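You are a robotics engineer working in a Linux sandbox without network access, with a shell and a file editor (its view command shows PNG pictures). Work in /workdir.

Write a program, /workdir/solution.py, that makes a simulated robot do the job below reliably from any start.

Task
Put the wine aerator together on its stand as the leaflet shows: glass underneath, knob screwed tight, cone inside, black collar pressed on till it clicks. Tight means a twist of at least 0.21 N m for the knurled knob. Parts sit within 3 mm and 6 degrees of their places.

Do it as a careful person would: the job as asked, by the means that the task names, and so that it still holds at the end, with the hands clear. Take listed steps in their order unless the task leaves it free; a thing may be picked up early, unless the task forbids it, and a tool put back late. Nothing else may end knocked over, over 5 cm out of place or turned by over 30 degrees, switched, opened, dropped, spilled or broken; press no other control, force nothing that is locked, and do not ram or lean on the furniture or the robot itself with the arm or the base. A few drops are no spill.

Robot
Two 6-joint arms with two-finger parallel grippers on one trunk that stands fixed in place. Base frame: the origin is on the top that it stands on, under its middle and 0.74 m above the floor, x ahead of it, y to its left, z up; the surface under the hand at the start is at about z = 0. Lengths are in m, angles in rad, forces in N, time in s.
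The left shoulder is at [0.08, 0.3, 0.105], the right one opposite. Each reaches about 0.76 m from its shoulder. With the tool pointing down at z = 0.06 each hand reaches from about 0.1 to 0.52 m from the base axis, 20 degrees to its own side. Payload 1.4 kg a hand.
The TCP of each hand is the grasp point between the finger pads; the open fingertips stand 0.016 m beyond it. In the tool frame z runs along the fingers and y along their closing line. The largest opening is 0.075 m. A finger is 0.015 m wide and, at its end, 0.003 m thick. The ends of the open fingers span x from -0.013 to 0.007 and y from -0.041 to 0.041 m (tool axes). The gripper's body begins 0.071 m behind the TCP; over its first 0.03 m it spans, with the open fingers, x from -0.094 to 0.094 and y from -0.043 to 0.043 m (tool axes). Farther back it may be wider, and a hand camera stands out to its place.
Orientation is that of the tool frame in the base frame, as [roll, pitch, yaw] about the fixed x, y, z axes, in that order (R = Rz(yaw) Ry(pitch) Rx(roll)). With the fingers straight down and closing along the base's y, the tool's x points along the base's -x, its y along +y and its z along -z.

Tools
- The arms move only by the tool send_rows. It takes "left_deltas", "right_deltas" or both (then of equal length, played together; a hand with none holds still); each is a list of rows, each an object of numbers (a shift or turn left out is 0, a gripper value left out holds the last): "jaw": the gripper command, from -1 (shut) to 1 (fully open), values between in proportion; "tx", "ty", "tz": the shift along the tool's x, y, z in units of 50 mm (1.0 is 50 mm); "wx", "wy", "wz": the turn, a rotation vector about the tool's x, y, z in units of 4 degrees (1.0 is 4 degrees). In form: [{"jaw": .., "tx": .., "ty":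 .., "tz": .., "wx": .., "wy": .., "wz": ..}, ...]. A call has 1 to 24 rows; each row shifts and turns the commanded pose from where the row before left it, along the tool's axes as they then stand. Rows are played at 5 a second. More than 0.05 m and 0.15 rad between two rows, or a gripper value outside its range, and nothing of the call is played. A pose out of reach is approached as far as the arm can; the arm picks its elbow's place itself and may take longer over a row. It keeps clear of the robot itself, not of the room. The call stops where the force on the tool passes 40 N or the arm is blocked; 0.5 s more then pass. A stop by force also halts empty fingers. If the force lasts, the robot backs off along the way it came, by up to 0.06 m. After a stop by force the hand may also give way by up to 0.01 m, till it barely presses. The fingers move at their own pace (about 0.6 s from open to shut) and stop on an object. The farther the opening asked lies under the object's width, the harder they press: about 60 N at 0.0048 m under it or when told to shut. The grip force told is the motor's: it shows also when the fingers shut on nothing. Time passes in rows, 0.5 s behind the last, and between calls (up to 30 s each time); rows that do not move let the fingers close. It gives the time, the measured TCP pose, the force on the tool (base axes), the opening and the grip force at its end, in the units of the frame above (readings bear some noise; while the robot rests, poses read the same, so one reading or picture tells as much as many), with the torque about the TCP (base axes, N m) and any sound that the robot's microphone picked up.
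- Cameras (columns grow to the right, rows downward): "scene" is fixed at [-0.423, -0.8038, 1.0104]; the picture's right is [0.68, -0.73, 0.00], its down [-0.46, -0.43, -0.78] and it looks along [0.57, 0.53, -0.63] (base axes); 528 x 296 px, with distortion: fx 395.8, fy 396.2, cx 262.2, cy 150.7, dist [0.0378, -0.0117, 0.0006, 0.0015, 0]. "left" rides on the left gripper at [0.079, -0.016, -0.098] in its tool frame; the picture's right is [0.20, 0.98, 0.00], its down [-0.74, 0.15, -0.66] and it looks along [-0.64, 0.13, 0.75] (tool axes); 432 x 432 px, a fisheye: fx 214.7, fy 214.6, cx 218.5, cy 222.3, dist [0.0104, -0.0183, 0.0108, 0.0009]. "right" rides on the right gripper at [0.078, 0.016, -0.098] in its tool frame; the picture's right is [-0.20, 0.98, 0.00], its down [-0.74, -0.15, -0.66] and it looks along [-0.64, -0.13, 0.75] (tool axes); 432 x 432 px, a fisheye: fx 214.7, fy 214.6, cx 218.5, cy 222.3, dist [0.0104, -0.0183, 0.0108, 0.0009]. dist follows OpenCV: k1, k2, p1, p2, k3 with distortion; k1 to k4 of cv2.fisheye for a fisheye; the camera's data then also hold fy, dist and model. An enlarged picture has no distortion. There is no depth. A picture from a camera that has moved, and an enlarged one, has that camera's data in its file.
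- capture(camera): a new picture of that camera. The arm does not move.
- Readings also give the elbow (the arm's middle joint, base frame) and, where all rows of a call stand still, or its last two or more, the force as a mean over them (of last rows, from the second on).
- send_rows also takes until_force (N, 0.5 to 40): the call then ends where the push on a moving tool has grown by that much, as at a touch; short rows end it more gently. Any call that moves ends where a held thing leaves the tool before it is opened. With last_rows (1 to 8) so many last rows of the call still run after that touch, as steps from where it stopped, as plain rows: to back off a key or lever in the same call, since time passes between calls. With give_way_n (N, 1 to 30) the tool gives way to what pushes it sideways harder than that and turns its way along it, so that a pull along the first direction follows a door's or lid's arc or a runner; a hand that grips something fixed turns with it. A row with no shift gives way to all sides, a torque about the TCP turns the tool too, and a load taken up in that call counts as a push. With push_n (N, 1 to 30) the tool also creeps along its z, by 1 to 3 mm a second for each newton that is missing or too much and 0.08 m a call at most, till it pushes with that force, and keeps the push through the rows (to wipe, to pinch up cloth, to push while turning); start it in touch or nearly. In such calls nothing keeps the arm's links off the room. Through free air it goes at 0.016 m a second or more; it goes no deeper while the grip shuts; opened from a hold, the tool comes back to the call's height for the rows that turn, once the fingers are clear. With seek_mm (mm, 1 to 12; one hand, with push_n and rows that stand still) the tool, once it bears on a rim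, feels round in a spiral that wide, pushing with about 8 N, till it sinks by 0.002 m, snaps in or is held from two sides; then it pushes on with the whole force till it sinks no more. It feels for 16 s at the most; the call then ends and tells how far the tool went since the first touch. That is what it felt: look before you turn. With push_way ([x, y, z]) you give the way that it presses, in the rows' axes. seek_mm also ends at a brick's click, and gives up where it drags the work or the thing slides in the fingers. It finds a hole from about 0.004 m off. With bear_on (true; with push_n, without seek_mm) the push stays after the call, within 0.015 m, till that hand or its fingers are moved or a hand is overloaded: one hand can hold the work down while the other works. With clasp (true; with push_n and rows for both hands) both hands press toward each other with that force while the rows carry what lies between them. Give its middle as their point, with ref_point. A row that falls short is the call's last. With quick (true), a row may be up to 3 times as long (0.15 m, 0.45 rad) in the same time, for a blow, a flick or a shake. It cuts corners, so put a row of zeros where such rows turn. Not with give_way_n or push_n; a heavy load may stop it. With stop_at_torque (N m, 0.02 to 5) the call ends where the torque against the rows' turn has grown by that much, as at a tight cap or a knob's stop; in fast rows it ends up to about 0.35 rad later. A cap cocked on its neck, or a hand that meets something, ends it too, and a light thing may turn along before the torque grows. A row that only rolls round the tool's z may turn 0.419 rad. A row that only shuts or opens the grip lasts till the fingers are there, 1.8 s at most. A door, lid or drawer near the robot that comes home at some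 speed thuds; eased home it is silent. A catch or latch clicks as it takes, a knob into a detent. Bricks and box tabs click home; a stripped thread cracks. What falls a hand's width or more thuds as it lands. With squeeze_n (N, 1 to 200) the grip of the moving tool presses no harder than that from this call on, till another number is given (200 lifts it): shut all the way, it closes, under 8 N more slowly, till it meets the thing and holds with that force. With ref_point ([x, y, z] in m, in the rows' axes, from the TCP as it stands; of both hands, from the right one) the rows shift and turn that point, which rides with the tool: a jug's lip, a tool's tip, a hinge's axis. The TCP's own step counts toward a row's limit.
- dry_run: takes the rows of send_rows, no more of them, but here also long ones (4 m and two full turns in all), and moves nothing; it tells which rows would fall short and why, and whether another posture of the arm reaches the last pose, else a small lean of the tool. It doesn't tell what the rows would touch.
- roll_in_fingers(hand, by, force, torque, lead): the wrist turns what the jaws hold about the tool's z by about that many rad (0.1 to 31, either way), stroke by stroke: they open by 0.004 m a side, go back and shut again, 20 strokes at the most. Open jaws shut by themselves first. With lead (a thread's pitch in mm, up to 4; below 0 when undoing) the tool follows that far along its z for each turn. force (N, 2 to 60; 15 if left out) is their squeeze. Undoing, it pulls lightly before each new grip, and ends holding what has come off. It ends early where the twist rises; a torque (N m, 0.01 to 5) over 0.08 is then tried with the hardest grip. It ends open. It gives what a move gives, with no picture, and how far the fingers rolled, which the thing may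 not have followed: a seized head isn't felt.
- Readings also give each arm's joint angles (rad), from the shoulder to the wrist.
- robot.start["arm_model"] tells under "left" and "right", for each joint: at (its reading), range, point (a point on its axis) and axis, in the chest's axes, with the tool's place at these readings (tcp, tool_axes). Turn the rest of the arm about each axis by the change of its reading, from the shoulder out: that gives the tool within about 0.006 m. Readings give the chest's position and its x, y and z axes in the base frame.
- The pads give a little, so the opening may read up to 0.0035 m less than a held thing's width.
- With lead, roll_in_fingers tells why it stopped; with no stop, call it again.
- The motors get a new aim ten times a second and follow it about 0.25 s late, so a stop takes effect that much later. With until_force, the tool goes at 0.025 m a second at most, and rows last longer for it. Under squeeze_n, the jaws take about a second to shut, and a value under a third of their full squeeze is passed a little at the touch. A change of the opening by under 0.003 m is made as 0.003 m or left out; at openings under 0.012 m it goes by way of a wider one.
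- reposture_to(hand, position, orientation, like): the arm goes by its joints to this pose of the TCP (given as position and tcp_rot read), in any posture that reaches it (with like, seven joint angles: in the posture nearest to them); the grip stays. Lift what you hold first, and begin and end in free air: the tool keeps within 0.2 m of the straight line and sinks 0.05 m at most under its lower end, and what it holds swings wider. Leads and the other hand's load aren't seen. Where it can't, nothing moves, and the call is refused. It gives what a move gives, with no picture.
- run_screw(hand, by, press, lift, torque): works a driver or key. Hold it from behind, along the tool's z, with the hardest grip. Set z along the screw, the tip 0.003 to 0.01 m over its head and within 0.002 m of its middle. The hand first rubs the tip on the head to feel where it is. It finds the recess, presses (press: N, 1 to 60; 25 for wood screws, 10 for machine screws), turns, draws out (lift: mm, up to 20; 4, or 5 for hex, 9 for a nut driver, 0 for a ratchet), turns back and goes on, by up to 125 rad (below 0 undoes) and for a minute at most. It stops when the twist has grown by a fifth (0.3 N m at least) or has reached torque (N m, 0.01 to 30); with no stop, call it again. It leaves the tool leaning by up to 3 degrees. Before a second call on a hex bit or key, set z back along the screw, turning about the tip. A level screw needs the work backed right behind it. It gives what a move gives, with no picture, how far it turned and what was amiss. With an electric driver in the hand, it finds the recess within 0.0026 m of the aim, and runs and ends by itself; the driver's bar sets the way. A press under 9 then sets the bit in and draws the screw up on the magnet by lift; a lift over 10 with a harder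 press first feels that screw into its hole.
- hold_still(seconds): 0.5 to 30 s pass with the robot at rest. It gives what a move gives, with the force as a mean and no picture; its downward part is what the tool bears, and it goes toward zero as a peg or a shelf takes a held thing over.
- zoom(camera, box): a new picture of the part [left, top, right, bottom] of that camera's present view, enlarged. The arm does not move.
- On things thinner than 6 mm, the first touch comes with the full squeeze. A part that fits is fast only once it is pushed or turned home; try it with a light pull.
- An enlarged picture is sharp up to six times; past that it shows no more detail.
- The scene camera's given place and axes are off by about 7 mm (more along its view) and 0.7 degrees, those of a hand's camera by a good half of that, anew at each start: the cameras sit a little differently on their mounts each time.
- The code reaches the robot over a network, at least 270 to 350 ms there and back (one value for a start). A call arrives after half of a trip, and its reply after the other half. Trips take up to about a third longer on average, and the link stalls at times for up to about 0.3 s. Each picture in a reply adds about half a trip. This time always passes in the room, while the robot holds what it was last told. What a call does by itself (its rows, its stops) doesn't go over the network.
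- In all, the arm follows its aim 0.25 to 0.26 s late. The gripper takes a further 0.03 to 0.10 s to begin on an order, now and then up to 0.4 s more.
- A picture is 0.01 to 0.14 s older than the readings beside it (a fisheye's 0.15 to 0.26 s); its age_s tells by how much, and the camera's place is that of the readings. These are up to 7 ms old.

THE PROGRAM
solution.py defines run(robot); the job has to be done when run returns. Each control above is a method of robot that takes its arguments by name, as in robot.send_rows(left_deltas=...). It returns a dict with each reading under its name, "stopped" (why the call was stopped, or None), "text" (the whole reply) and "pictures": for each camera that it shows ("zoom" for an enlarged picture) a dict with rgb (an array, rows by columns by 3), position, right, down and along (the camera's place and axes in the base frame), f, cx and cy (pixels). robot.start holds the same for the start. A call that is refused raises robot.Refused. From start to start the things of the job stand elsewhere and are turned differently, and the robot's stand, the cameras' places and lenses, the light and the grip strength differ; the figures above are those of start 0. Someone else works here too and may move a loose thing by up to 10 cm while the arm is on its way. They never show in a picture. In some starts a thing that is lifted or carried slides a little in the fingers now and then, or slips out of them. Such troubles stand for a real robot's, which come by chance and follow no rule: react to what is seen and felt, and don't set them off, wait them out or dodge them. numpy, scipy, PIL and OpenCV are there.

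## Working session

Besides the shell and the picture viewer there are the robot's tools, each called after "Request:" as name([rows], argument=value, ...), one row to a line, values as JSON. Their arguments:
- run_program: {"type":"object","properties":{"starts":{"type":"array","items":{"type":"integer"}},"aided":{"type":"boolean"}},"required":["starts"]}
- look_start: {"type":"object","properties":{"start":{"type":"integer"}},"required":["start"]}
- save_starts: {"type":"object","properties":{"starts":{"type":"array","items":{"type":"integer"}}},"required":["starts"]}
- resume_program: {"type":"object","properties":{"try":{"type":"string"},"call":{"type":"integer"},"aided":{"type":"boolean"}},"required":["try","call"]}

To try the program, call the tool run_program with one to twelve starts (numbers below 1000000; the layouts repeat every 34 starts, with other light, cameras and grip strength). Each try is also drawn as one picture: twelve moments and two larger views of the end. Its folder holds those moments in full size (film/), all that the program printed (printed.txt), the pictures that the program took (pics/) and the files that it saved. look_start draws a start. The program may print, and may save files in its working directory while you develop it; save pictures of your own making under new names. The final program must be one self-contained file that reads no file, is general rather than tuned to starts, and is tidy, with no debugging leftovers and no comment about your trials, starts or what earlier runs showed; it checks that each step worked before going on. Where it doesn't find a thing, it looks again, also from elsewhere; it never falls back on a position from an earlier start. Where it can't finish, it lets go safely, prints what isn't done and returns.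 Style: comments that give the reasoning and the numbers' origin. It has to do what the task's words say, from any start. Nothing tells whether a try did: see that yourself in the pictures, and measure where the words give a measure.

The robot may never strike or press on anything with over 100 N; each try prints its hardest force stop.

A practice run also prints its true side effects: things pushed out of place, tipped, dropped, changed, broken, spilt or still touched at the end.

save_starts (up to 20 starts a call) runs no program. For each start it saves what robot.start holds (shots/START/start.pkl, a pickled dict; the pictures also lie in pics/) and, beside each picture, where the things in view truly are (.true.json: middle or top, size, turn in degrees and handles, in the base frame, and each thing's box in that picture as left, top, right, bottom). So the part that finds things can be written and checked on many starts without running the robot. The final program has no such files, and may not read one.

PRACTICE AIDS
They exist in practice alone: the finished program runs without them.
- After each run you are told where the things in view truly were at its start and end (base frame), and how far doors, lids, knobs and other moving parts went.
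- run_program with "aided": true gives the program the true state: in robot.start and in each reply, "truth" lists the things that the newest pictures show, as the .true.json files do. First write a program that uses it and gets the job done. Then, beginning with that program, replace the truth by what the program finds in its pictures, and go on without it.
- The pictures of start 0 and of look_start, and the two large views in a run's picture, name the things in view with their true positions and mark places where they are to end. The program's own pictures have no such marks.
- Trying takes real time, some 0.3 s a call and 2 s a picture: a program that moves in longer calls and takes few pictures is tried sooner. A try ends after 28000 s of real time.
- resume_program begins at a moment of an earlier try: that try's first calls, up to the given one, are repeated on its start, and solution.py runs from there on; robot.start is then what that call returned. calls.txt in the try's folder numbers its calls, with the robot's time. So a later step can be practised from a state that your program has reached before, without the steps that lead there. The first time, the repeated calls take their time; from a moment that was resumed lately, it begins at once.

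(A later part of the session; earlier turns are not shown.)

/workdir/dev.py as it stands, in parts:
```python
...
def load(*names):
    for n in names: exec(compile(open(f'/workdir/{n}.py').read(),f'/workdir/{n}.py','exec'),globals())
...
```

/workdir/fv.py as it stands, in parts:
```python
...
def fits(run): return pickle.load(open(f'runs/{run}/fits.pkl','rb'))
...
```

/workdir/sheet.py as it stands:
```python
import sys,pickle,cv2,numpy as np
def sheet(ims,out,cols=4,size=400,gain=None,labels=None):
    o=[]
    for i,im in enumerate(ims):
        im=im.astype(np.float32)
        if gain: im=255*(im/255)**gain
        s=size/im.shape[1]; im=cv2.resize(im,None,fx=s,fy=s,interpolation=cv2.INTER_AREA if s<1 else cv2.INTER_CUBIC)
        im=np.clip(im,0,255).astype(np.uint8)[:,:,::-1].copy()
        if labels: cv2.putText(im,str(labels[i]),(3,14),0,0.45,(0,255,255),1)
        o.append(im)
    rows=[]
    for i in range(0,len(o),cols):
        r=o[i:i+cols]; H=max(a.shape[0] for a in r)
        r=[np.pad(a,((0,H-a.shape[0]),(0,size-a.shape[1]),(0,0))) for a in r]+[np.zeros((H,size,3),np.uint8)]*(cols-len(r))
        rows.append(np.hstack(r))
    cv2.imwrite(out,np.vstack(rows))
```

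```bash
cd /workdir && ls runs | tail -20; ls runs/029_start2 | head -30; cat fv.py dims.py rel.py dev.py
```

```text
016_start14
016_start28
017_start14
017_start28
018_start28
019_start28
020_start28
021_start28
022_start28
023_start28
024_start28
025_start28
026_start28
027_start28
029_start0
029_start2
029_start3
029_start4
029_start5
029_start6
calls.txt
ck_106.pkl
ck_11.pkl
ck_136.pkl
ck_157.pkl
ck_193.pkl
ck_220.pkl
ck_38.pkl
ck_73.pkl
film
film.png
fits.pkl
log.txt
pics
printed.txt
solution.py
"""fv.py run idx... : overlays of recorded fits (green = fit, magenta = prior)"""
from dev import *
import glob
def fits(run): return pickle.load(open(f'runs/{run}/fits.pkl','rb'))
def view_of(run,f):
    v=View.__new__(View); v.__dict__.update(f['view'])
    p=pic_files(run).get(f['call']) if v.model!='fisheye' or pic_files(run).get(f['call'],'').endswith(v.camera+'.png') else None
    v.rgb=cv2.imread(p or f'runs/{run}/pics/000_{v.camera}.png')[:,:,::-1].copy(); return v
@functools.cache
def pic_files(run):
    calls=[int(l.split()[0]) for l in open(f'runs/{run}/calls.txt') if l.split()[-1] in ('zoom','capture')]
    files=sorted((p for p in glob.glob(f'runs/{run}/pics/*.png') if '/000_' not in p),key=lambda p:int(p.split('/')[-1].split('_')[0]))
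    return dict(zip(calls[::-1],files[::-1]))
def screens_of(f):
    o=[(SHAPES[k],T,-.0003) for k,T in f['things'].items() if k!=f['name']]
    return o+[(gripper(round(op*1000)),T,.0006) for T,op,q in f['hands'].values()]
if __name__=='__main__':
    ims=[];lab=[];run=None;plain=False;cols=4;size=400
    for a in sys.argv[1:]:
        if '_start' in a: run=a; F=fits(run); continue
        if a[0]=='c': cols=int(a[1:]); size=1560//cols; continue
        plain=a[0]=='p'; f=F[int(a.lstrip('p'))]; v=view_of(run,f); s=SHAPES[f['name']]
        ims.append(overlay(v,[] if plain else [(s,f['T'])]+([(s,f['T0'])] if f['q']<.18 or f['m']>15 else []),2,.6,screens_of(f))); lab.append('%s %s %s q%.2f'%(run[4:],a,f['name'],f['q']))
    sheet(ims,'tmp/a.png',cols,size,labels=lab)
from fv import *
import copy
def params(shape):
    out=[]
    for k,s in enumerate(shape.solids):
        for c in (0,1):
            vals=s.rz[:,c]; seen=set()
            for i in range(len(vals)):
                if i in seen or (c==0 and vals[i]==0): continue
                grp=[j for j in range(len(vals)) if abs(vals[j]-vals[i])<1e-9 and (c==1 and vals[i] in (vals.min(),vals.max()) or abs(j-i) in (0,1,len(vals)-1))]
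                seen|=set(grp)
                out.append((k,c,grp,0.00002 if c==1 and min(abs(vals[i]-f/1000) for f in FIX)<1e-7 else 0.001))
        if s.at[0]!=0: out.append((k,'at',0,0.002))
    return out
def build(shape,P,x):
    sh=copy.copy(shape); sh.solids=[copy.copy(s) for s in shape.solids]
    for s in sh.solids: s.rz=s.rz.copy(); s.at=s.at.copy(); s.table=None
    for (k,c,g,_),d in zip(P,x):
        if c=='at': sh.solids[k].at[0]+=d
        else: sh.solids[k].rz[g,c]+=d
    return sh
def optimise(n,D,iters=(3,3,2.5,2,2,1.5,1.5,1.5),width=None):
    shape=PARTS[n]; P=params(shape); x=np.zeros(len(P)); sig=np.array([p[3] for p in P])
    for i,(k,c,g,_) in enumerate(P):
        if c==0 and width and abs(shape.solids[k].rz[g[0],0]-width/1000)<1e-6: sig[i]=0.0001
    for reach in iters:
        sh=build(shape,P,x); var=[build(shape,P,x+1e-8*e) for e in np.eye(len(P))]
        A=np.diag(1/sig**2); b=-x/sig**2; keep=[]
        for d in D:
            v,T=d['v'],d['T']; eye=apply(inv(T),v.T[:3,3]); step=2.7*np.linalg.norm(eye)/v.f[0]
            E=sh.edges(eye,step); u=v.project(apply(T,E[:,:3]))
            m=(E[:,6]>0)&(u>3).all(1)&(u<v.size-4).all(1)
            if not sh.clear: m&=~sh.hides(E[:,:3],eye)
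            for other,To,slack in d.get('others',()): m&=~other.hides(apply(inv(To)@T,E[:,:3]),apply(inv(To),v.T[:3,3]),slack)
            if any(len(s.edges(eye,step))!=len(E) for s in var): keep.append((np.zeros((6,6)),np.zeros(6),np.zeros((6,len(P))))); d.setdefault('q',0); continue
            W,u,nn=in_picture(v,T,E[m]); dd,w=nearest_edges(v,u,nn,reach)
            Jt=np.stack([((v.project(W+1e-5*e)-u)*nn).sum(1)/1e-5 for e in np.eye(3)],1); J=np.c_[Jt,np.cross(W-T[:3,3],Jt)]
            K=np.stack([(((s.edges(eye,step)[m,:3]-E[m,:3])@T[:3,:3].T)*Jt).sum(1)/1e-8 for s in var],1)
            k=w*E[m,6]/(1+(dd/(reach/2))**2)**2/2
            info=np.linalg.inv(d['cov']); off=np.r_[T[:3,3]-d['T0'][:3,3],rotvec(T[:3,:3]@d['T0'][:3,:3].T)]
            Hi=np.linalg.inv((J.T*k)@J+info); g=(J.T*k)@dd-info@off; B=(J.T*k)@K
            A+=(K.T*k)@K-B.T@Hi@B; b+=(K.T*k)@dd-B.T@Hi@g; keep.append((Hi,g,B)); d['q']=2*k.sum()/E[m,6].sum()
        dx=np.linalg.solve(A,b); x+=dx
        for d,(Hi,g,B) in zip(D,keep): d['T']=nudge(d['T'],Hi@(g-B@dx),d['T'][:3,3])
    sh=build(shape,P,x); sd=np.sqrt(np.diag(np.linalg.inv(A))); S=build(shape,P,sd)
    for s,s2,s0 in zip(sh.solids,S.solids,shape.solids):
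        print(n,'at %.1f'%(s.at[0]*1000),' '.join('(%.1f,%.1f|%.1f,%.1f)'%(*a*1000,*(b-c)*1000) for a,b,c in zip(s.rz,s2.rz,s0.rz)))
    print('   q',np.round([d['q'] for d in D],2))
    return sh

if __name__=='__main__':
    n=sys.argv[1]; FIX=[float(a) for a in sys.argv[2].split(',')]; W=float(sys.argv[3]); D=[]
    for pat in sys.argv[4:]:
      for run in sorted(glob.glob('runs/%s*/fits.pkl'%pat)):
        run=run.split('/')[1]; F=[f for f in fits(run) if f['name']==n and f['q']>0.2 and f['view']['camera']!='scene' and f['n']>150]
        keep=[]
        for f in F:
            R=inv(f['view']['T'])@f['T']; key=np.r_[R[:3,3]*100,R[:3,2]*5]
            if all(np.linalg.norm(key-k)>1 for k in keep): keep.append(key); D.append((run,f))
    D=D[::max(1,len(D)//24)]; print(len(D)); E=[]
    for run,f in D:
        v=view_of(run,f); cov=cam_cov(v,f['T'],0.004,0.008)+play_of(n,.5,.3); o=screens_of(f)
        T=locate(v,SHAPES[n],f['T'],cov,o)[0]; v.__dict__.pop('maps',0); E.append(dict(v=v,T=T,T0=T,cov=cov,others=o,f=f))
    sh=optimise(n,E,width=W)
    pick=E[::max(1,len(E)//6)][:6]
    sheet([overlay(d['v'],[(sh,d['T'])],others=d['others']) for d in pick],'tmp/a.png',3,480)
"""rel.py run part lo hi: believed and true offset of the part's middle from its seat, per picture"""
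from fv import *
run,n,lo,hi=sys.argv[1],sys.argv[2],int(sys.argv[3]),int(sys.argv[4]); on=STEPS[n].on
for i,f in enumerate(fits(run)):
    if f['name']==n and lo<=f['call']<=hi:
        t=f['truth']; S=apply(f['things'][on]@seat_of(n),SHAPES[n].middle)-apply(f['things'][on],SHAPES[on].middle)
        bel=apply(f['T'],SHAPES[n].middle)-apply(f['things'][on],SHAPES[on].middle)-S; tr=np.subtract(t[n]['centre'],t[on]['centre'])-S
        ray=unit(f['T'][:3,3]-f['view']['T'][:3,3])
        print(i,f['call'],f['view']['camera'],'q%.2f'%f['q'],'bel',(bel*1000).round(1),'true',(tr*1000).round(1),'tilt',t[n]['tilt'],t[on]['tilt'],'ray',ray.round(1))
import sys,pickle,os
from sheet import sheet
def load(*names):
    for n in names: exec(compile(open(f'/workdir/{n}.py').read(),f'/workdir/{n}.py','exec'),globals())
load('src/kin','src/cam','exp/util')
def rect(v,T,xr,yr,ppm=5,grid=10,gamma=0.7):
    """picture of the plane z=0 of frame T, x right, y up, in mm"""
    xs=np.arange(xr[0],xr[1],1/ppm); ys=np.arange(yr[1],yr[0],-1/ppm)
    X,Y=np.meshgrid(xs,ys); u=v.project(apply(T,np.stack([X,Y,0*X],-1).reshape(-1,3)/1000)).reshape(X.shape+(2,)).astype(np.float32)
    im=cv2.remap(v.rgb,u[...,0],u[...,1],cv2.INTER_CUBIC); im=(255*(im/255)**gamma).astype(np.uint8); o=im.copy()
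    for x in range(int(np.ceil(xr[0]/grid))*grid,int(xr[1]),grid):
        c=int(round((x-xr[0])*ppm)); o[:,c]=(0,255,255); cv2.putText(im,str(x),(c+2,12),0,0.4,(0,0,255),1); cv2.putText(o,str(x),(c+2,12),0,0.4,(0,0,255),1)
    for y in range(int(np.ceil(yr[0]/grid+1e-6))*grid,int(yr[1]),grid):
        c=int(round((yr[1]-y)*ppm)); o[c]=(0,255,255); cv2.putText(im,str(y),(0,c-2),0,0.4,(0,0,255),1); cv2.putText(o,str(y),(0,c-2),0,0.4,(0,0,255),1)
    return cv2.addWeighted(im,0.7,o,0.3,0)
load('src/shape','src/parts','src/body','src/spec','src/fit','src/belief','src/plan','src/rig','src/find','src/job')
def truth_pose(t,name):
    s=SHAPES[name]; R=turn(2,np.radians(t['yaw']))
    if name=='column' and t['tilt']>45: R=R@turn(1,-np.pi/2)
    return pose(p=t['centre'])@R@pose(p=-s.middle)
def overlay(v,items,k=2,gamma=0.7,others=()):
    im=cv2.resize((255*(v.rgb/255)**gamma).astype(np.uint8),None,fx=k,fy=k,interpolation=cv2.INTER_CUBIC)
    for i,(s,T) in enumerate(items):
        E=outline(v,s,T,others,3.0); u=(v.project(apply(T,E[:,:3]))+0.5)*k-0.5
        for p in u: cv2.circle(im,(int(p[0]*16),int(p[1]*16)),12,[(0,255,0),(255,0,255),(0,255,255),(255,128,0)][i%4],-1,cv2.LINE_AA,4)
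    return im
def cam_cov(v,T,pos=0.004,ang=0.05):
    # uncertainty of a thing's pose that follows from the camera's
    d=T[:3,3]-v.T[:3,3]; A=np.eye(6); A[:3,3:]=-np.cross(np.eye(3),d)
    return A@np.diag([pos**2]*3+[ang**2]*3)@A.T
```

```bash
cd /workdir && grep -vE "^      fit" runs/029_start3/log.txt | head -90 | cut -c1-170; python - <<'E'
import pickle
F=pickle.load(open('runs/029_start3/fits.pkl','rb'))
last=None
for f in F:
    if f['call']<700 and f['name']=='knob' and (last is None or f['call']>last+40):
        last=f['call']; t=f['truth']; print(f['call'],*[(n,t[n]['centre'],t[n]['yaw'],t[n]['tilt']) for n in ('column','arm','knob')])
E
```

```text
 11    0s cpu  10 plan dish 1.1 left False
 32   66s cpu  13 line up dish [-0.2 -0.8 -0.2] [-0.3  0.1  0.1]
 34   71s cpu  14 down dish 0 [0.3 0.1 0.3] [ 0.  -0.1 -0.1]
 38   82s cpu  15 seated? dish [0.1 0.4 0.3] [-0.2  0.1 -0. ]
 38   82s cpu  15 plan glass 0.7 right False
 60  141s cpu  18 line up glass [-1.   2.1  0.7] [0.2 0.3 0.1]
 62  146s cpu  18 line up glass [-0.3  0.2  0.1] [-0.5  0.7 -0.1]
 64  150s cpu  19 line up glass [0.7 0.1 0.5] [ 0.1  0.  -0.1]
 66  155s cpu  19 down glass 7.0 [ 1.6 -0.5  7.4] [ 0.  -0.4  0.1]
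 68  160s cpu  20 down glass 0 [1.9 2.4 1.5] [ 0.6 -0.4 -0. ]
 72  171s cpu  20 seated? glass [-0.4  0.8  1.5] [-0.2  0.3 -0. ]
 72  171s cpu  22 plan column 9.4 left True
 94  236s cpu  24 plan column 6.1 right False
   MOVED 99 column [0.279, 0.182, 0.01] -> [0.29, 0.115, 0.01] 88.0 81.0 tilt 90
Trouble with the column: the column is not where it was
   LOST column last [0.288 0.254 0.01 ] {'name': 'square column', 'centre': [0.29, 0.115, 0.01], 'size': [0.02, 0.02, 0.159], 'yaw': 81.0, 'tilt': 90, 'foot_top_z': [0.0,
112  277s cpu  26 plan column 6.1 right False
132  326s cpu  30 line up column [-1.  -0.2  1.4] [ 0.1 -0.3  0.2]
134  330s cpu  30 line up column [ 0.1 -0.  -0.3] [ 0.1 -0.1  0. ]
136  335s cpu  30 down column 37.3 [ 0.2 -0.5 38.4] [-0. -0.  0.]
138  341s cpu  31 down column 23.3 [-0.1  0.2 25.7] [ 0.3  0.3 -0.1]
140  347s cpu  32 down column 9.3 [-0.   0.1 10.7] [-0.   0.2  0. ]
142  352s cpu  32 down column 0 [0.1 0.  2. ] [-0.   0.3  0. ]
146  362s cpu  33 seated? column [-0.1 -0.1  1.6] [-0.5 -0.3  0.1]
146  362s cpu  34 plan arm 3.8 right False
170  427s cpu  38 line up arm [1.1 0.8 2.1] [ 0.3 -0.1  0. ]
172  431s cpu  39 line up arm [-0.3 -0.3 -0.2] [ 0.   0.1 -0. ]
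174  436s cpu  39 line up arm [-0.5 -0.5 -1.4] [-0.1  0.2  0.1]
176  442s cpu  40 down arm 8.8 [ 0.2 -0.3 12.7] [ 0.6 -0.2  0.2]
179  447s cpu  41 down arm 0 [-0.1 -0.4 13.3] [ 7.3 -2.6  1.5]
Trouble with the arm: the arm stands on the rim of its seat
180  454s cpu  41 plan arm 2.0 right False
187  465s cpu  42 line up arm [ 0.   0.7 -0.3] [0.1 0.2 0. ]
189  470s cpu  42 line up arm [ 0.5 -0.   0. ] [-0.1  0.1 -0.1]
191  475s cpu  43 down arm 8.8 [ 3.  -0.7 11.9] [ 0.8 -0.7 -0.8]
Trouble with the arm: the arm is not where it was
   LOST arm last [0.182 0.086 0.151] {'name': 'wooden arm', 'centre': [0.176, 0.039, 0.158], 'size': [0.132, 0.05, 0.016], 'yaw': -89.0, 'tilt': 16, 'foot_top_z': [0.131,
200  489s cpu  44 seated? arm [0. 0. 0.] [0. 0. 0.]
200  489s cpu  44 plan knob 1.2 right False
222  542s cpu  47 line up knob [ 0.6 -0.5  0.7] [0.2 0.1 0. ]
224  548s cpu  47 down knob 0 [-0.3 -0.7  0.8] [ 0.1  0.2 -0.1]
229  559s cpu  48 seated? knob [-0.2  0.1  0. ] [-0.1  2.1 -0. ]
246  604s cpu  50 stroke 0 150.6 -50 0.02
256  632s cpu  52 stroke 0 151.1 -50 0.0
265  657s cpu  52 stroke 0 151.1 -50 0.0
274  682s cpu  53 stroke 0 151.0 -50 -0.04
282  704s cpu  54 stroke 0 151.0 -50 0.0
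290  727s cpu  55 stroke 0 151.0 -50 -0.04
299  752s cpu  56 stroke 0 150.9 -50 0.01
308  777s cpu  57 stroke 0 151.0 -50 -0.01
316  799s cpu  57 stroke 0 151.0 -50 -0.01
325  825s cpu  58 stroke 0 151.0 -50 -0.01
333  847s cpu  59 stroke 0 151.0 -50 0.02
342  873s cpu  60 stroke 0 151.0 -50 0.01
351  898s cpu  60 stroke 0 151.0 -50 -0.03
359  920s cpu  61 stroke 0 151.1 -50 0.04
368  944s cpu  62 stroke 0 151.1 -50 0.08
377  971s cpu  62 stroke 0 151.1 -50 0.0
386  997s cpu  63 stroke 0 150.8 -50 -0.07
395 1023s cpu  64 stroke 0 150.5 -50 0.02
403 1044s cpu  64 stroke 0 150.1 -50 -0.03
412 1069s cpu  65 stroke 0 149.8 -50 0.0
421 1095s cpu  65 stroke 0 149.6 -50 0.05
430 1121s cpu  66 stroke 0 149.3 -50 0.06
439 1146s cpu  66 stroke 0 149.0 -50 0.11
448 1172s cpu  67 stroke 0 149.0 -50 0.08
456 1194s cpu  68 stroke 0 148.6 -50 0.05
465 1220s cpu  68 stroke 0 148.9 -50 0.06
474 1245s cpu  69 stroke 0 148.9 -50 0.11
483 1270s cpu  70 stroke 0 149.0 -50 0.12
492 1297s cpu  71 stroke 0 149.0 -50 0.12
501 1323s cpu  71 stroke 0 149.0 -50 0.15
Trouble with the knob: the knob does not get tight
503 1330s cpu  71 seated? knob [0.2 0.  0. ] [-0.1  0.   0. ]
521 1374s cpu  73 stroke 0 148.7 -30 0.11
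529 1392s cpu  74 stroke 0 148.6 -30 0.07
538 1414s cpu  75 stroke 0 148.5 -30 0.12
547 1436s cpu  76 stroke 0 148.7 -30 0.16
555 1455s cpu  76 stroke 0 148.5 -30 0.12
564 1476s cpu  77 stroke 0 148.5 -30 0.15
573 1498s cpu  78 stroke 0 148.6 -30 0.14
582 1520s cpu  78 stroke 0 148.5 -30 0.13
591 1542s cpu  79 stroke 0 148.7 -30 0.18
599 1562s cpu  80 stroke 0 148.6 -30 0.13
607 1580s cpu  81 stroke 0 148.6 -30 0.13
616 1602s cpu  82 stroke 0 148.5 -30 0.19
625 1623s cpu  82 stroke 0 148.6 -30 0.2
634 1645s cpu  83 stroke 0 148.6 -30 0.2
643 1667s cpu  84 stroke 0 148.6 -30 0.16
652 1688s cpu  84 stroke 0 148.6 -30 0.21
9 ('column', [0.261, 0.284, 0.01], 128.0, 90) ('arm', [0.37, 0.297, 0.008], -98.0, 0) ('knob', [0.246, -0.188, 0.011], -121.0, 0)
204 ('column', [0.176, 0.089, 0.1], 0.0, 0) ('arm', [0.176, 0.039, 0.158], -89.0, 16) ('knob', [0.246, -0.188, 0.011], -121.0, 0)
248 ('column', [0.176, 0.089, 0.1], -1.0, 0) ('arm', [0.175, 0.04, 0.16], -91.0, 5) ('knob', [0.176, 0.089, 0.185], 98.0, 0)
292 ('column', [0.176, 0.089, 0.1], 0.0, 0) ('arm', [0.175, 0.04, 0.159], -90.0, 3) ('knob', [0.176, 0.089, 0.183], -41.0, 0)
335 ('column', [0.176, 0.089, 0.1], 0.0, 0) ('arm', [0.176, 0.04, 0.158], -90.0, 3) ('knob', [0.176, 0.089, 0.181], -179.0, 0)
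379 ('column', [0.176, 0.089, 0.1], 0.0, 0) ('arm', [0.176, 0.04, 0.157], -90.0, 2) ('knob', [0.176, 0.089, 0.18], 42.0, 0)
423 ('column', [0.176, 0.089, 0.1], 0.0, 0) ('arm', [0.176, 0.04, 0.158], -90.0, 1) ('knob', [0.176, 0.089, 0.178], -97.0, 0)
467 ('column', [0.176, 0.089, 0.1], -1.0, 0) ('arm', [0.175, 0.04, 0.158], -91.0, 0) ('knob', [0.176, 0.089, 0.177], 169.0, 0)
509 ('column', [0.176, 0.089, 0.1], 0.0, 0) ('arm', [0.175, 0.04, 0.158], -91.0, 0) ('knob', [0.176, 0.089, 0.177], 168.0, 0)
552 ('column', [0.176, 0.089, 0.1], -1.0, 0) ('arm', [0.175, 0.04, 0.158], -92.0, 0) ('knob', [0.176, 0.089, 0.177], 159.0, 0)
593 ('column', [0.176, 0.089, 0.1], -1.0, 0) ('arm', [0.175, 0.04, 0.158], -92.0, 0) ('knob', [0.176, 0.089, 0.177], 158.0, 0)
636 ('column', [0.176, 0.089, 0.1], -1.0, 0) ('arm', [0.175, 0.04, 0.158], -92.0, 0) ('knob', [0.176, 0.089, 0.177], 157.0, 0)
681 ('column', [0.176, 0.089, 0.1], -1.0, 0) ('arm', [0.175, 0.04, 0.158], -92.0, 0) ('knob', [0.176, 0.089, 0.177], 156.0, 0)
```

```bash
cd /workdir && export OMP_NUM_THREADS=1 OPENBLAS_NUM_THREADS=1; python rel.py 029_start3 arm 160 205; for s in 0 2 4 5 6; do echo == $s; grep -E "line up|down|seated|plan" runs/029_start$s/log.txt | grep -vE "cone|collar" | cut -c18-120; done
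```

```text
94 162 right q0.48 bel [ 195.6  252.4 -117.3] true [ 192.9  254.9 -118. ] tilt 0 0 ray [ 0.4  0.9 -0.2]
95 165 right q0.44 bel [-0.9  1.3 43.7] true [-1.1 -0.1 42. ] tilt 1 0 ray [ 0.3  0.9 -0.2]
99 170 right q0.41 bel [-0.8 -0.6 31.2] true [-0.8  0.9 30. ] tilt 1 0 ray [ 0.3  0.9 -0.2]
101 172 right q0.43 bel [ 0.6  0.6 33.2] true [ 0.2  1.9 32. ] tilt 0 0 ray [ 0.3  0.9 -0.2]
103 174 right q0.43 bel [ 0.6  0.6 20.1] true [ 1.3  1.9 19. ] tilt 0 0 ray [ 0.3  0.9 -0.2]
105 176 right q0.42 bel [ 0.3 -0.3 12.3] true [ 1.3 -0.1 12. ] tilt 1 1 ray [ 0.3  0.9 -0.2]
107 178 right q0.04 bel [ 3.1 -1.2  0.4] true [ 1.3 -0.1  6. ] tilt 8 1 ray [ 0.3  0.9 -0.2]
108 179 right q0.47 bel [ 0.9 -1.1  7. ] true [ 1.3 -0.1  6. ] tilt 8 1 ray [ 0.3  1.  -0.1]
109 182 right q0.44 bel [ 0.7  0.7 46.5] true [ 1.3  0.9 46. ] tilt 0 1 ray [ 0.3  0.9 -0.3]
113 187 right q0.40 bel [ 0.2 -0.5 33.4] true [ 0.2  0.9 32. ] tilt 0 1 ray [ 0.3  0.9 -0.3]
115 189 right q0.39 bel [-0.3  0.  18.7] true [ 0.2  1.9 18. ] tilt 0 1 ray [ 0.3  0.9 -0.3]
117 191 right q0.22 bel [ 2.3 -1.1 11.6] true [ 1.2  0.9 11. ] tilt 3 0 ray [ 0.3  0.9 -0.3]
119 193 right q0.06 bel [ 4.6 -1.5  3.4] true [ 2.2 -0.1  7. ] tilt 8 1 ray [ 0.3  0.9 -0.3]
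120 194 right q0.06 bel [ 3.7 -0.1  2.4] true [ 2.2 -0.1  7. ] tilt 8 1 ray [ 0.3  0.9 -0.3]
121 195 scene q0.12 bel [ 3.8 -1.4  4.7] true [ 2.2 -0.1  7. ] tilt 8 1 ray [ 0.5 -0.8 -0.3]
== 0
 plan dish 1.3 left False
 line up dish [-0.  -0.2  0.7] [-0.4 -0.1 -0.1]
 down dish 0 [ 0.1 -0.5  1.5] [ 0.2 -0.   0.1]
 seated? dish [ 0.4 -0.2  0.3] [-0.   0.2 -0. ]
 plan glass 0.7 right False
 line up glass [-1.  -0.3 -0.3] [ 0.1  0.1 -0. ]
 line up glass [0.6 0.6 1.6] [ 0.3 -0.  -0.1]
 down glass 7.0 [1.2 1.  7.6] [ 0.3 -0.2 -0.1]
 down glass 0 [1.1 0.6 1.8] [ 0.4 -0.4  0.1]
 seated? glass [0.1 0.7 1.5] [ 0.4  0.2 -0. ]
 plan column 5.3 left False
 line up column [ 2.  -2.   3.4] [-0.1 -1.2 -0.3]
 line up column [ 0.5 -0.1  0.7] [0.1 0.2 0.2]
 down column 37.3 [ 1.4 -0.2 37.9] [-0.1 -0.2 -0.2]
 down column 23.3 [ 3.2 -4.1 37. ] [-1.5 -1.7 -0.9]
 seated? column [-0.  -0.1  0.2] [ 0.2 -0.  -0.1]
 plan arm 3.6 left False
 line up arm [ 0.   0.8 -0.7] [ 0.1  0.1 -0.3]
 line up arm [0.3 0.7 0.4] [ 0.1 -0.2  0.2]
 down arm 8.8 [0.2 0.2 7.9] [-0.  -0.2  0.1]
 down arm 0 [0.1 0.1 0.2] [-0.3 -0.1 -0.1]
 seated? arm [-0.   0.2 -0.1] [0.1 2.1 0. ]
 plan knob 0.5 right False
 plan knob 0.8 right False
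 line up knob [1.3 0.7 2. ] [ 0.2 -0.3 -0.1]
 line up knob [ 0.3 -0.3  0.5] [ 0.  -0.1 -0. ]
 down knob 0 [ 0.3  0.5 -0.7] [-0.2  0.   0.2]
 seated? knob [-0.4 -0.2  0. ] [-0.3 -0.3 -0. ]
 plan body 0.5 left False
 line up body [-0.3  1.   3.8] [-0.1 -0.2  0. ]
 line up body [ 0.5 -0.5  1.1] [-0.1 -0.1  0.1]
 down body 44.2 [ 1.6 -0.9 45.4] [-0.3 -0.3 -0. ]
 down body 30.2 [ 1.5 -0.8 31.4] [-0.2 -0.2  0.1]
 down body 16.2 [ 1.5 -0.9 18.1] [-0.2 -0.   0.1]
 down body 0 [ 1.6 -1.2  1.2] [-0.1  0.3 -0. ]
 seated? body [ 0.8  0.8 -0.8] [-0.1  0.6 -0. ]
== 2
 plan dish 1.5 left False
 line up dish [-0.1 -0.5  2.2] [-0.5 -0.  -0.1]
 down dish 0 [ 0.2 -0.1  0.2] [ 0.1  0.1 -0.2]
 seated? dish [-0.1  0.3  0.4] [-0.1 -0.1  0. ]
 plan glass 0.6 right False
 line up glass [-1.1 -0.7 -1.8] [-0.2  0.3 -0. ]
 line up glass [1.6 1.2 0.7] [ 0.  -0.2  0. ]
 line up glass [ 0.1 -0.6 -0. ] [ 0.1 -0.1 -0. ]
 down glass 7.0 [-0.4  2.5  8.4] [ 0.3 -0.3  0.1]
 down glass 0 [0.4 1.1 2.1] [ 0.4 -0.3  0.1]
 seated? glass [-0.3  0.   1.2] [0.8 0.8 0. ]
 plan column 3.9 left False
 line up column [ 2.1 -2.2  4.2] [-0.8 -0.6  0.2]
 line up column [-0.5  1.5 -1.2] [ 0.3  0.1 -0. ]
 line up column [-0.1  0.1  1.2] [-0.  -0.2  0.1]
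 down column 37.3 [ 1.6 -0.3 38.3] [-0.2 -0.2  0.3]
 down column 23.3 [ 5.6 -1.8 38.1] [-1.3 -2.   0.9]
 seated? column [0.  0.  2.7] [ 0.  -0.   0.1]
 plan column 1.7 left False
 line up column [-0.9  0.2  0.7] [ 0.  -0.1 -0.2]
 down column 37.3 [-0.   0.2 36.8] [ 0. -0. -0.]
 down column 23.3 [-0.4  0.3 23.1] [ 0.2 -0.  -0.1]
 down column 9.3 [-0.3  0.2  6.7] [0.  0.  0.1]
 down column 0 [-0.4  0.1  0.7] [-0.  0. -0.]
 seated? column [-0.  -0.1  0.6] [-0.1  0.   0. ]
 plan arm 4.7 left True
 plan arm 1.1 right False
 line up arm [ 0.3 -0.6 -0.4] [-0.3  0.1 -0.1]
 line up arm [ 0.3 -0.   0.3] [-0.1  0.1 -0.1]
 down arm 8.8 [0.2 0.1 8. ] [-0.   0.1 -0. ]
 down arm 0 [ 0.  -0.2 -1.1] [ 0.   0.2 -0. ]
 seated? arm [ 0.2 -0.1  0.5] [ 0.6  1.5 -0.1]
 plan knob 0.5 left False
 line up knob [ 0.7 -0.2 -0.5] [ 0.3  0.1 -0.1]
 down knob 0 [0.1 0.  1.2] [-0.1 -0.1  0.1]
 seated? knob [ 0.1 -0.2  0. ] [-0.2 -0.1 -0. ]
== 4
 plan dish 1.1 left False
 line up dish [-1.   0.3  0.8] [ 0.1  0.1 -0.2]
 line up dish [-0.7  1.1  0.5] [0.3 0.2 0.3]
 line up dish [0.4 0.1 0.5] [ 0.  -0.   0.1]
 down dish 0 [ 0.2 -0.4  1. ] [-0.9 -0.3 -0.1]
 seated? dish [0.4 0.1 0.2] [ 0.1  0.2 -0. ]
 plan glass 0.7 left False
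 line up glass [-1.7  0.9 -1.5] [0.2 0.4 0. ]
 line up glass [ 0.2  0.5 -0.2] [ 0.5  0.3 -0.1]
 down glass 7.0 [ 0.7 -0.8  7.3] [-0.1 -0.2 -0.1]
 down glass 0 [ 1.3 -1.2  2. ] [-0.5 -0.1  0.1]
 seated? glass [0.2 0.2 0.8] [-0.3  0.1  0. ]
 plan column 6.9 left False
 line up column [ 0.3 -1.   0.5] [-0.5 -0.5  0.7]
 line up column [ 0.7 -1.1  0.6] [-0.4 -0.4 -0. ]
 line up column [ 0.4 -0.2  0.4] [-0.1 -0.2  0.1]
 down column 37.3 [-0.2  1.1 37.3] [ 0.3  0.3 -0.2]
 down column 23.3 [-0.3 -1.1 25.3] [-0.2  0.1 -0.3]
 down column 9.3 [-0.1 -0.8  9.9] [-0.2  0.2 -0.3]
 down column 0 [-0.4 -0.7  1. ] [-0.2  0.3 -0.2]
 seated? column [-0.1  0.2 -0.8] [-0.4  0.   0.6]
 plan arm 3.9 left False
 line up arm [-0.3 -1.1  2.2] [-0.7 -0.   0.1]
 line up arm [-0.1  0.3  0.1] [ 0.3  0.1 -0.1]
 line up arm [ 0.3  1.  -0.2] [0.3 0.1 0.2]
 line up arm [ 0.9  1.2 -0.3] [ 0.2 -0.1  0.2]
 line up arm [ 0.  -0.8 -0.7] [-0.  -0.1 -0. ]
 down arm 8.8 [0.2 0.  8.3] [ 0.1 -0.1  0.1]
 down arm 0 [-0.  -0.3 -1.1] [ 0.1 -0.1  0.2]
 seated? arm [0.3 0.  0.3] [ 0.   2.1 -0.1]
 plan knob 0.5 left False
 line up knob [ 0.2 -0.9  1.3] [-0.3  0.2  0.2]
 down knob 0 [ 0.2 -0.5  1.4] [0.2 0.1 0.1]
 seated? knob [0.  0.1 0.8] [ 0.3  0.  -0. ]
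 plan body 0.7 right False
 line up body [-0.8 -0.5  0.2] [ 0.1  0.2 -0.1]
 down body 44.2 [ 1.9  1.4 44.9] [ 0.1 -0.5 -0.2]
 down body 30.2 [ 1.7  0.9 29.1] [-0.  -0.5 -0.2]
 down body 16.2 [ 1.4  1.  15.4] [-0.1 -0.1 -0.1]
 down body 0 [1.4 1.3 0.2] [ 0.  -0.3  0.1]
 seated? body [-0.   1.  -0.6] [-0.1  0.5 -0. ]
== 5
 plan dish 1.2 left False
 line up dish [ 0.7 -0.4 -0.1] [-0.2 -0.   0.1]
 down dish 0 [-0.   0.5  0.8] [-0.1  0.  -0. ]
 seated? dish [0.  0.5 0. ] [ 0.2  0.1 -0. ]
 plan glass 0.7 right False
 line up glass [-0.7  2.2  0.8] [ 0.6  0.6 -0.1]
 line up glass [-0.4  0.3  1.3] [ 0.3  0.3 -0.1]
 down glass 7.0 [-1.1 -0.9  6.7] [-0.1 -0.1  0.2]
 down glass 0 [1.1 0.9 1.3] [ 0.3 -0.5 -0.1]
 seated? glass [0.2 0.5 0.8] [ 0.2 -0.5 -0. ]
 plan column 4.5 left False
 plan column 4.5 left False
 plan column 4.5 left False
 plan column 4.5 left False
 plan column 4.5 left False
 plan column 4.5 left False
 plan column 4.5 left False
 plan column 4.5 left False
 line up column [-0.3 -0.9  0.6] [-0.3 -0.3  0. ]
 down column 37.3 [ 1.5 -0.3 38.5] [-0.1 -0.  -0. ]
 down column 23.3 [ 0.6 -3.  38.1] [-1.9 -0.5 -1.2]
 seated? column [ 0.1 -0.   2.4] [ 0.1 -0.3 -1.2]
 plan column 2.1 right False
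 line up column [ 0.7 -1.   0.1] [ 0.1 -0.1 -0.1]
 line up column [ 0.1 -0.9 -0.2] [-0.   0.  -0.2]
 down column 37.3 [ 0.6 -0.1 37.4] [-0.  -0.1 -0.3]
 down column 23.3 [ 0.2 -0.1 22.8] [-0.  -0.  -0.1]
 down column 9.3 [-0.1 -0.2  9. ] [-0.   0.1 -0.2]
 down column 0 [-0.  -0.2  0.4] [ 0.  -0.1 -0.1]
 seated? column [0.1 0.  0.2] [-0.1  0.2  0.1]
 plan arm 4.7 left False
 line up arm [ 0.4 -0.2  1.1] [-0.8 -0.5  0.1]
 line up arm [ 0.4 -0.2  0.6] [-0.2 -0.4 -0. ]
 line up arm [-0.3 -0.   0.2] [ 0.3 -0.  -0.1]
 down arm 8.8 [ 0.6  0.4 10.2] [-0.3 -0.1  0.3]
 down arm 0 [0.4 0.1 0.8] [-0.2 -0.1  0. ]
 seated? arm [-0.9 -0.  -0.3] [ 0.2  1.1 -0.3]
 plan knob 0.5 right False
 line up knob [1.7 0.8 0.4] [ 0.1 -0.3  0.1]
 line up knob [-0.2 -0.3  0.5] [0. 0. 0.]
 down knob 0 [0.2 0.1 1.1] [0.  0.  0.1]
 seated? knob [-0.1  0.   0. ] [-0.5  0.1 -0. ]
 plan body 0.5 left False
 line up body [ 0.1  0.1 -2.2] [0.5 0.2 0.1]
 down body 44.2 [ 1.7 -1.2 42.1] [ 0.  -0.3 -0.1]
 down body 30.2 [ 1.5 -1.2 28.2] [-0.1 -0.2  0.1]
 down body 16.2 [ 1.7 -1.  14.4] [ 0.  -0.3 -0.1]
 down body 0 [ 1.8 -1.3 -0.4] [-0.  -0.4 -0.1]
 seated? body [ 0.8 -0.8 -0.7] [ 0.2  0.5 -0. ]
== 6
 plan dish 1.1 left False
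 line up dish [-0.9  0.3  1.7] [-0.3  0.1 -0.1]
 down dish 0 [-0.5  0.4  1.4] [-0.2 -0.   0. ]
 seated? dish [0.2 0.1 0.3] [-0.  -0.2 -0. ]
 plan glass 0.7 left False
 line up glass [-1.3 -0.2 -0.8] [0.3 0.3 0.1]
 line up glass [-0.2  0.1 -0.1] [-0.   0.1  0.1]
 down glass 7.0 [0.4 0.6 6.9] [-0.3  0.   0.3]
 down glass 0 [ 0.8 -1.6  1. ] [-0.4 -0.1  0. ]
 seated? glass [-0.3  0.5  1.1] [ 0.4  0.  -0. ]
 plan column 4.3 left False
 line up column [ 2.4 -2.2  2. ] [-0.4 -0.8  0. ]
 line up column [ 0.2 -0.3 -0.3] [ 0.1  0.1 -0.2]
 down column 37.3 [-0.1  0.7 38.5] [-0.1 -0.2  0. ]
 down column 23.3 [ 2.  -2.3 39.2] [-1.7 -1.3 -0.5]
 seated? column [ 0.1 -0.1  2.9] [ 0.3  0.3 -1.3]
 plan column 1.9 left False
 line up column [ 0.4 -0.2 -0.6] [-0.3 -0.   0. ]
 down column 37.3 [-0.   0.4 37.4] [-0.  -0.2  0.2]
 down column 23.3 [ 0.1  0.3 23.3] [0.  0.1 0.2]
 down column 9.3 [0.  0.5 8.8] [-0.1  0.   0.1]
 down column 0 [0.  0.3 1. ] [-0.2 -0.1  0.2]
 seated? column [-0.1 -0.1  0.7] [-0. -0. -0.]
 plan arm 5.8 right True
 plan arm 1.8 right False
 line up arm [-0.5 -0.4  0.2] [ 0.2  0.1 -0.2]
 line up arm [ 1.   1.2 -0. ] [ 0.3  0.  -0.2]
 line up arm [0.2 0.7 0.5] [ 0.3 -0.1 -0. ]
 down arm 8.8 [ 0.2 -0.3  8. ] [-0.  -0.1 -0.1]
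 down arm 0 [-0.9 -0.3 -0.7] [-0.1  0.  -0.1]
 seated? arm [ 0.3 -0.1  0.6] [ 0.2  1.  -0.4]
 plan knob 0.5 right False
 line up knob [-0.4  0.3 -0.6] [-0.2  0.  -0. ]
 down knob 0 [-1.  -0.8  0.1] [ 0.  -0.1  0.1]
 seated? knob [ 0. -0.  0.] [ 0.  -0.4  0. ]
 plan body 1.7 right False
 line up body [-0.5  0.4  0.7] [ 0.3  0.3 -0. ]
 down body 44.2 [ 1.3  0.9 42.8] [-0.3  0.  -0.7]
 down body 30.2 [ 1.2  0.8 29.3] [-0.4 -0.2 -0.4]
 down body 16.2 [ 1.4  1.5 14.7] [-0.1 -0.3 -0.2]
 down body 0 [ 1.4  1.5 -0.7] [-0.2  0.   0.1]
 seated? body [-1.  -0.9 -0.9] [0.2 0.5 0. ]
```

```bash
cd /workdir && grep -lE "left the tool" runs/*/*.txt; grep -hE "TEXT|MOVED" runs/029_start{0,2,3,4,5,6}/log.txt | cut -c1-200 | awk '{k=$1" "$3" "$4" "$5" "$6; c[k]++; if(c[k]<3) print}' | head -60; cat lay.py; ls -la --time-style=full-iso runs/029_start{0,2,3,4,5,6}/log.txt runs/029_start0/solution.py; for s in 0 2 3 4 5 6; do tail -1 runs/029_start$s/calls.txt; done
```

```text
runs/017_start14/printed.txt
   MOVED 424 dish [0.375, -0.011, 0.029] -> [0.372, -0.013, 0.029] 129.0 127.0 tilt 0
   MOVED 425 glass [0.375, -0.012, 0.061] -> [0.371, -0.012, 0.061] 7.0 5.0 tilt 0
   MOVED 435 base [0.351, 0.023, 0.03] -> [0.346, 0.024, 0.03] -67.0 -71.0 tilt 0
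   MOVED 435 dish [0.368, -0.013, 0.029] -> [0.36, -0.013, 0.029] 124.0 120.0 tilt 0
   MOVED 435 glass [0.37, -0.012, 0.061] -> [0.362, -0.013, 0.061] 4.0 0.0 tilt 0
   MOVED 435 arm [0.35, 0.024, 0.158] -> [0.345, 0.025, 0.158] -68.0 -72.0 tilt 0
   MOVED 436 base [0.346, 0.024, 0.03] -> [0.342, 0.025, 0.03] -71.0 -77.0 tilt 0
   MOVED 436 dish [0.36, -0.013, 0.029] -> [0.352, -0.014, 0.029] 120.0 114.0 tilt 0
   MOVED 436 glass [0.362, -0.013, 0.061] -> [0.355, -0.013, 0.061] 0.0 -6.0 tilt 0
   MOVED 436 arm [0.345, 0.025, 0.158] -> [0.341, 0.026, 0.158] -72.0 -78.0 tilt 0
   MOVED 461 dish [0.363, -0.044, 0.029] -> [0.36, -0.042, 0.029] 76.0 74.0 tilt 0
   MOVED 472 dish [0.36, -0.042, 0.029] -> [0.356, -0.041, 0.029] 74.0 72.0 tilt 0
   MOVED 472 glass [0.361, -0.042, 0.061] -> [0.357, -0.041, 0.061] -165.0 -166.0 tilt 0
   MOVED 474 base [0.374, -0.006, 0.03] -> [0.37, -0.004, 0.03] -118.0 -122.0 tilt 0
   MOVED 474 dish [0.356, -0.041, 0.029] -> [0.349, -0.038, 0.029] 72.0 68.0 tilt 0
   MOVED 474 glass [0.357, -0.041, 0.061] -> [0.35, -0.038, 0.061] -167.0 -171.0 tilt 0
   MOVED 474 arm [0.373, -0.004, 0.158] -> [0.369, -0.002, 0.158] -120.0 -124.0 tilt 0
   MOVED 475 base [0.37, -0.004, 0.03] -> [0.36, -0.002, 0.03] -122.0 -130.0 tilt 0
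   MOVED 475 dish [0.349, -0.038, 0.029] -> [0.335, -0.033, 0.029] 68.0 60.0 tilt 0
   MOVED 475 glass [0.35, -0.038, 0.061] -> [0.336, -0.034, 0.061] -171.0 -178.0 tilt 0
   MOVED 475 column [0.396, 0.038, 0.1] -> [0.392, 0.036, 0.1] -33.0 -41.0 tilt 0
   MOVED 475 arm [0.369, -0.002, 0.158] -> [0.36, 0.0, 0.159] -124.0 -131.0 tilt 0
   MOVED 476 base [0.36, -0.002, 0.03] -> [0.353, 0.0, 0.03] -130.0 -135.0 tilt 0
   MOVED 476 dish [0.335, -0.033, 0.029] -> [0.325, -0.028, 0.029] 60.0 55.0 tilt 0
   MOVED 476 glass [0.336, -0.034, 0.061] -> [0.327, -0.029, 0.061] -178.0 177.0 tilt 0
   MOVED 476 arm [0.36, 0.0, 0.159] -> [0.355, 0.002, 0.159] -131.0 -136.0 tilt 1
   MOVED 477 base [0.353, 0.0, 0.03] -> [0.35, 0.011, 0.03] -135.0 -143.0 tilt 0
   MOVED 477 dish [0.325, -0.028, 0.029] -> [0.319, -0.013, 0.029] 55.0 47.0 tilt 0
   MOVED 477 glass [0.327, -0.029, 0.061] -> [0.32, -0.014, 0.061] 177.0 169.0 tilt 0
   MOVED 477 column [0.389, 0.036, 0.1] -> [0.391, 0.041, 0.1] -45.0 -54.0 tilt 1
   MOVED 477 arm [0.355, 0.002, 0.159] -> [0.352, 0.013, 0.159] -136.0 -145.0 tilt 1
   MOVED 478 base [0.35, 0.011, 0.03] -> [0.348, 0.019, 0.03] -143.0 -151.0 tilt 0
   MOVED 478 dish [0.319, -0.013, 0.029] -> [0.313, -0.001, 0.029] 47.0 39.0 tilt 0
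   MOVED 478 glass [0.32, -0.014, 0.061] -> [0.314, -0.003, 0.061] 169.0 161.0 tilt 0
   MOVED 478 arm [0.352, 0.013, 0.159] -> [0.35, 0.02, 0.159] -145.0 -152.0 tilt 1
   MOVED 99 column [0.279, 0.182, 0.01] -> [0.29, 0.115, 0.01] 88.0 81.0 tilt 90
   MOVED 75 column [0.256, 0.236, 0.01] -> [0.186, 0.223, 0.01] 87.0 67.0 tilt 90
   TEXT 136 stops so far: 1, the hardest at 41 N | stopped in row 3 (left hand): the force on the tool passed its limit at 41 N (the readings are from after the stop); the commanded pose is now the me
   TEXT 137 stops so far: 1, the hardest at 41 N
   MOVED 145 column [0.186, 0.223, 0.01] -> [0.175, 0.224, 0.01] 67.0 11.0 tilt 90
   MOVED 649 cone [0.361, -0.008, 0.192] -> [0.356, -0.015, 0.195] -146.0 -147.0 tilt 14
   MOVED 666 cone [0.356, -0.015, 0.195] -> [0.352, -0.02, 0.197] -147.0 -147.0 tilt 27
   MOVED 682 cone [0.355, -0.018, 0.196] -> [0.353, -0.021, 0.197] -148.0 -153.0 tilt 38
   MOVED 706 cone [0.355, -0.02, 0.197] -> [0.36, -0.012, 0.192] -148.0 -159.0 tilt 1
import json, numpy as np, pickle
short={'slate base':'base','drip dish':'dish','small tasting glass':'glass','square column':'column','wooden arm':'arm','knurled knob':'knob','aerator body':'body','spreader cone':'cone','pouring collar':'collar','sediment sieve':'sieve','wine aerator leaflet':'leaflet'}
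def truth(s):
    T={}
    for c in ('scene','left','right'):
        for t in json.load(open(f'/workdir/shots/{s}/pics/000_{c}.true.json'))['things']:
            T[short.get(t['name'],t['name'])]=t
    return T
if __name__=='__main__':
  print('   ',' '.join(f'{k:8s}' for k in short.values()))
  for s in range(40):
    T=truth(s)
    o=[]
    for k in short.values():
        if k not in T: o.append('  --    '); continue
        c=np.array(T[k]['centre'][:2])
        o.append('%3d/%3d '%(100*np.linalg.norm(c-[.06,.3]),100*np.linalg.norm(c-[.06,-.3])))
    b=T['base']
    print('%2d '%s,' '.join(o),b['centre'][:2],b['yaw'],[k for k in T if k not in short.values()],[k for k in T if T[k]['tilt']!=0 and k!='column'], {k:T[k]['size'] for k in T if T[k]['size']!=truth(0)[k]['size']})
-rw-r--r-- 1 agent agent  49271 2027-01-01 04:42:30.236671450 +0000 runs/029_start0/log.txt
-rw-r--r-- 1 agent agent  82224 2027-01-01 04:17:17.696807858 +0000 runs/029_start0/solution.py
-rw-r--r-- 1 agent agent  35913 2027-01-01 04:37:30.496660494 +0000 runs/029_start2/log.txt
-rw-r--r-- 1 agent agent 343095 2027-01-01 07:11:42.429245262 +0000 runs/029_start3/log.txt
-rw-r--r-- 1 agent agent  56015 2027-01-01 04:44:43.550733098 +0000 runs/029_start4/log.txt
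-rw-r--r-- 1 agent agent  72576 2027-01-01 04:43:50.512674384 +0000 runs/029_start5/log.txt
-rw-r--r-- 1 agent agent  60329 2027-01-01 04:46:43.503504788 +0000 runs/029_start6/log.txt
628 1670.3 s send_rows
487 1315.8 s capture
4292 10554.6 s send_rows
663 1670.7 s send_rows
707 1690.0 s send_rows
727 1848.6 s send_rows
```

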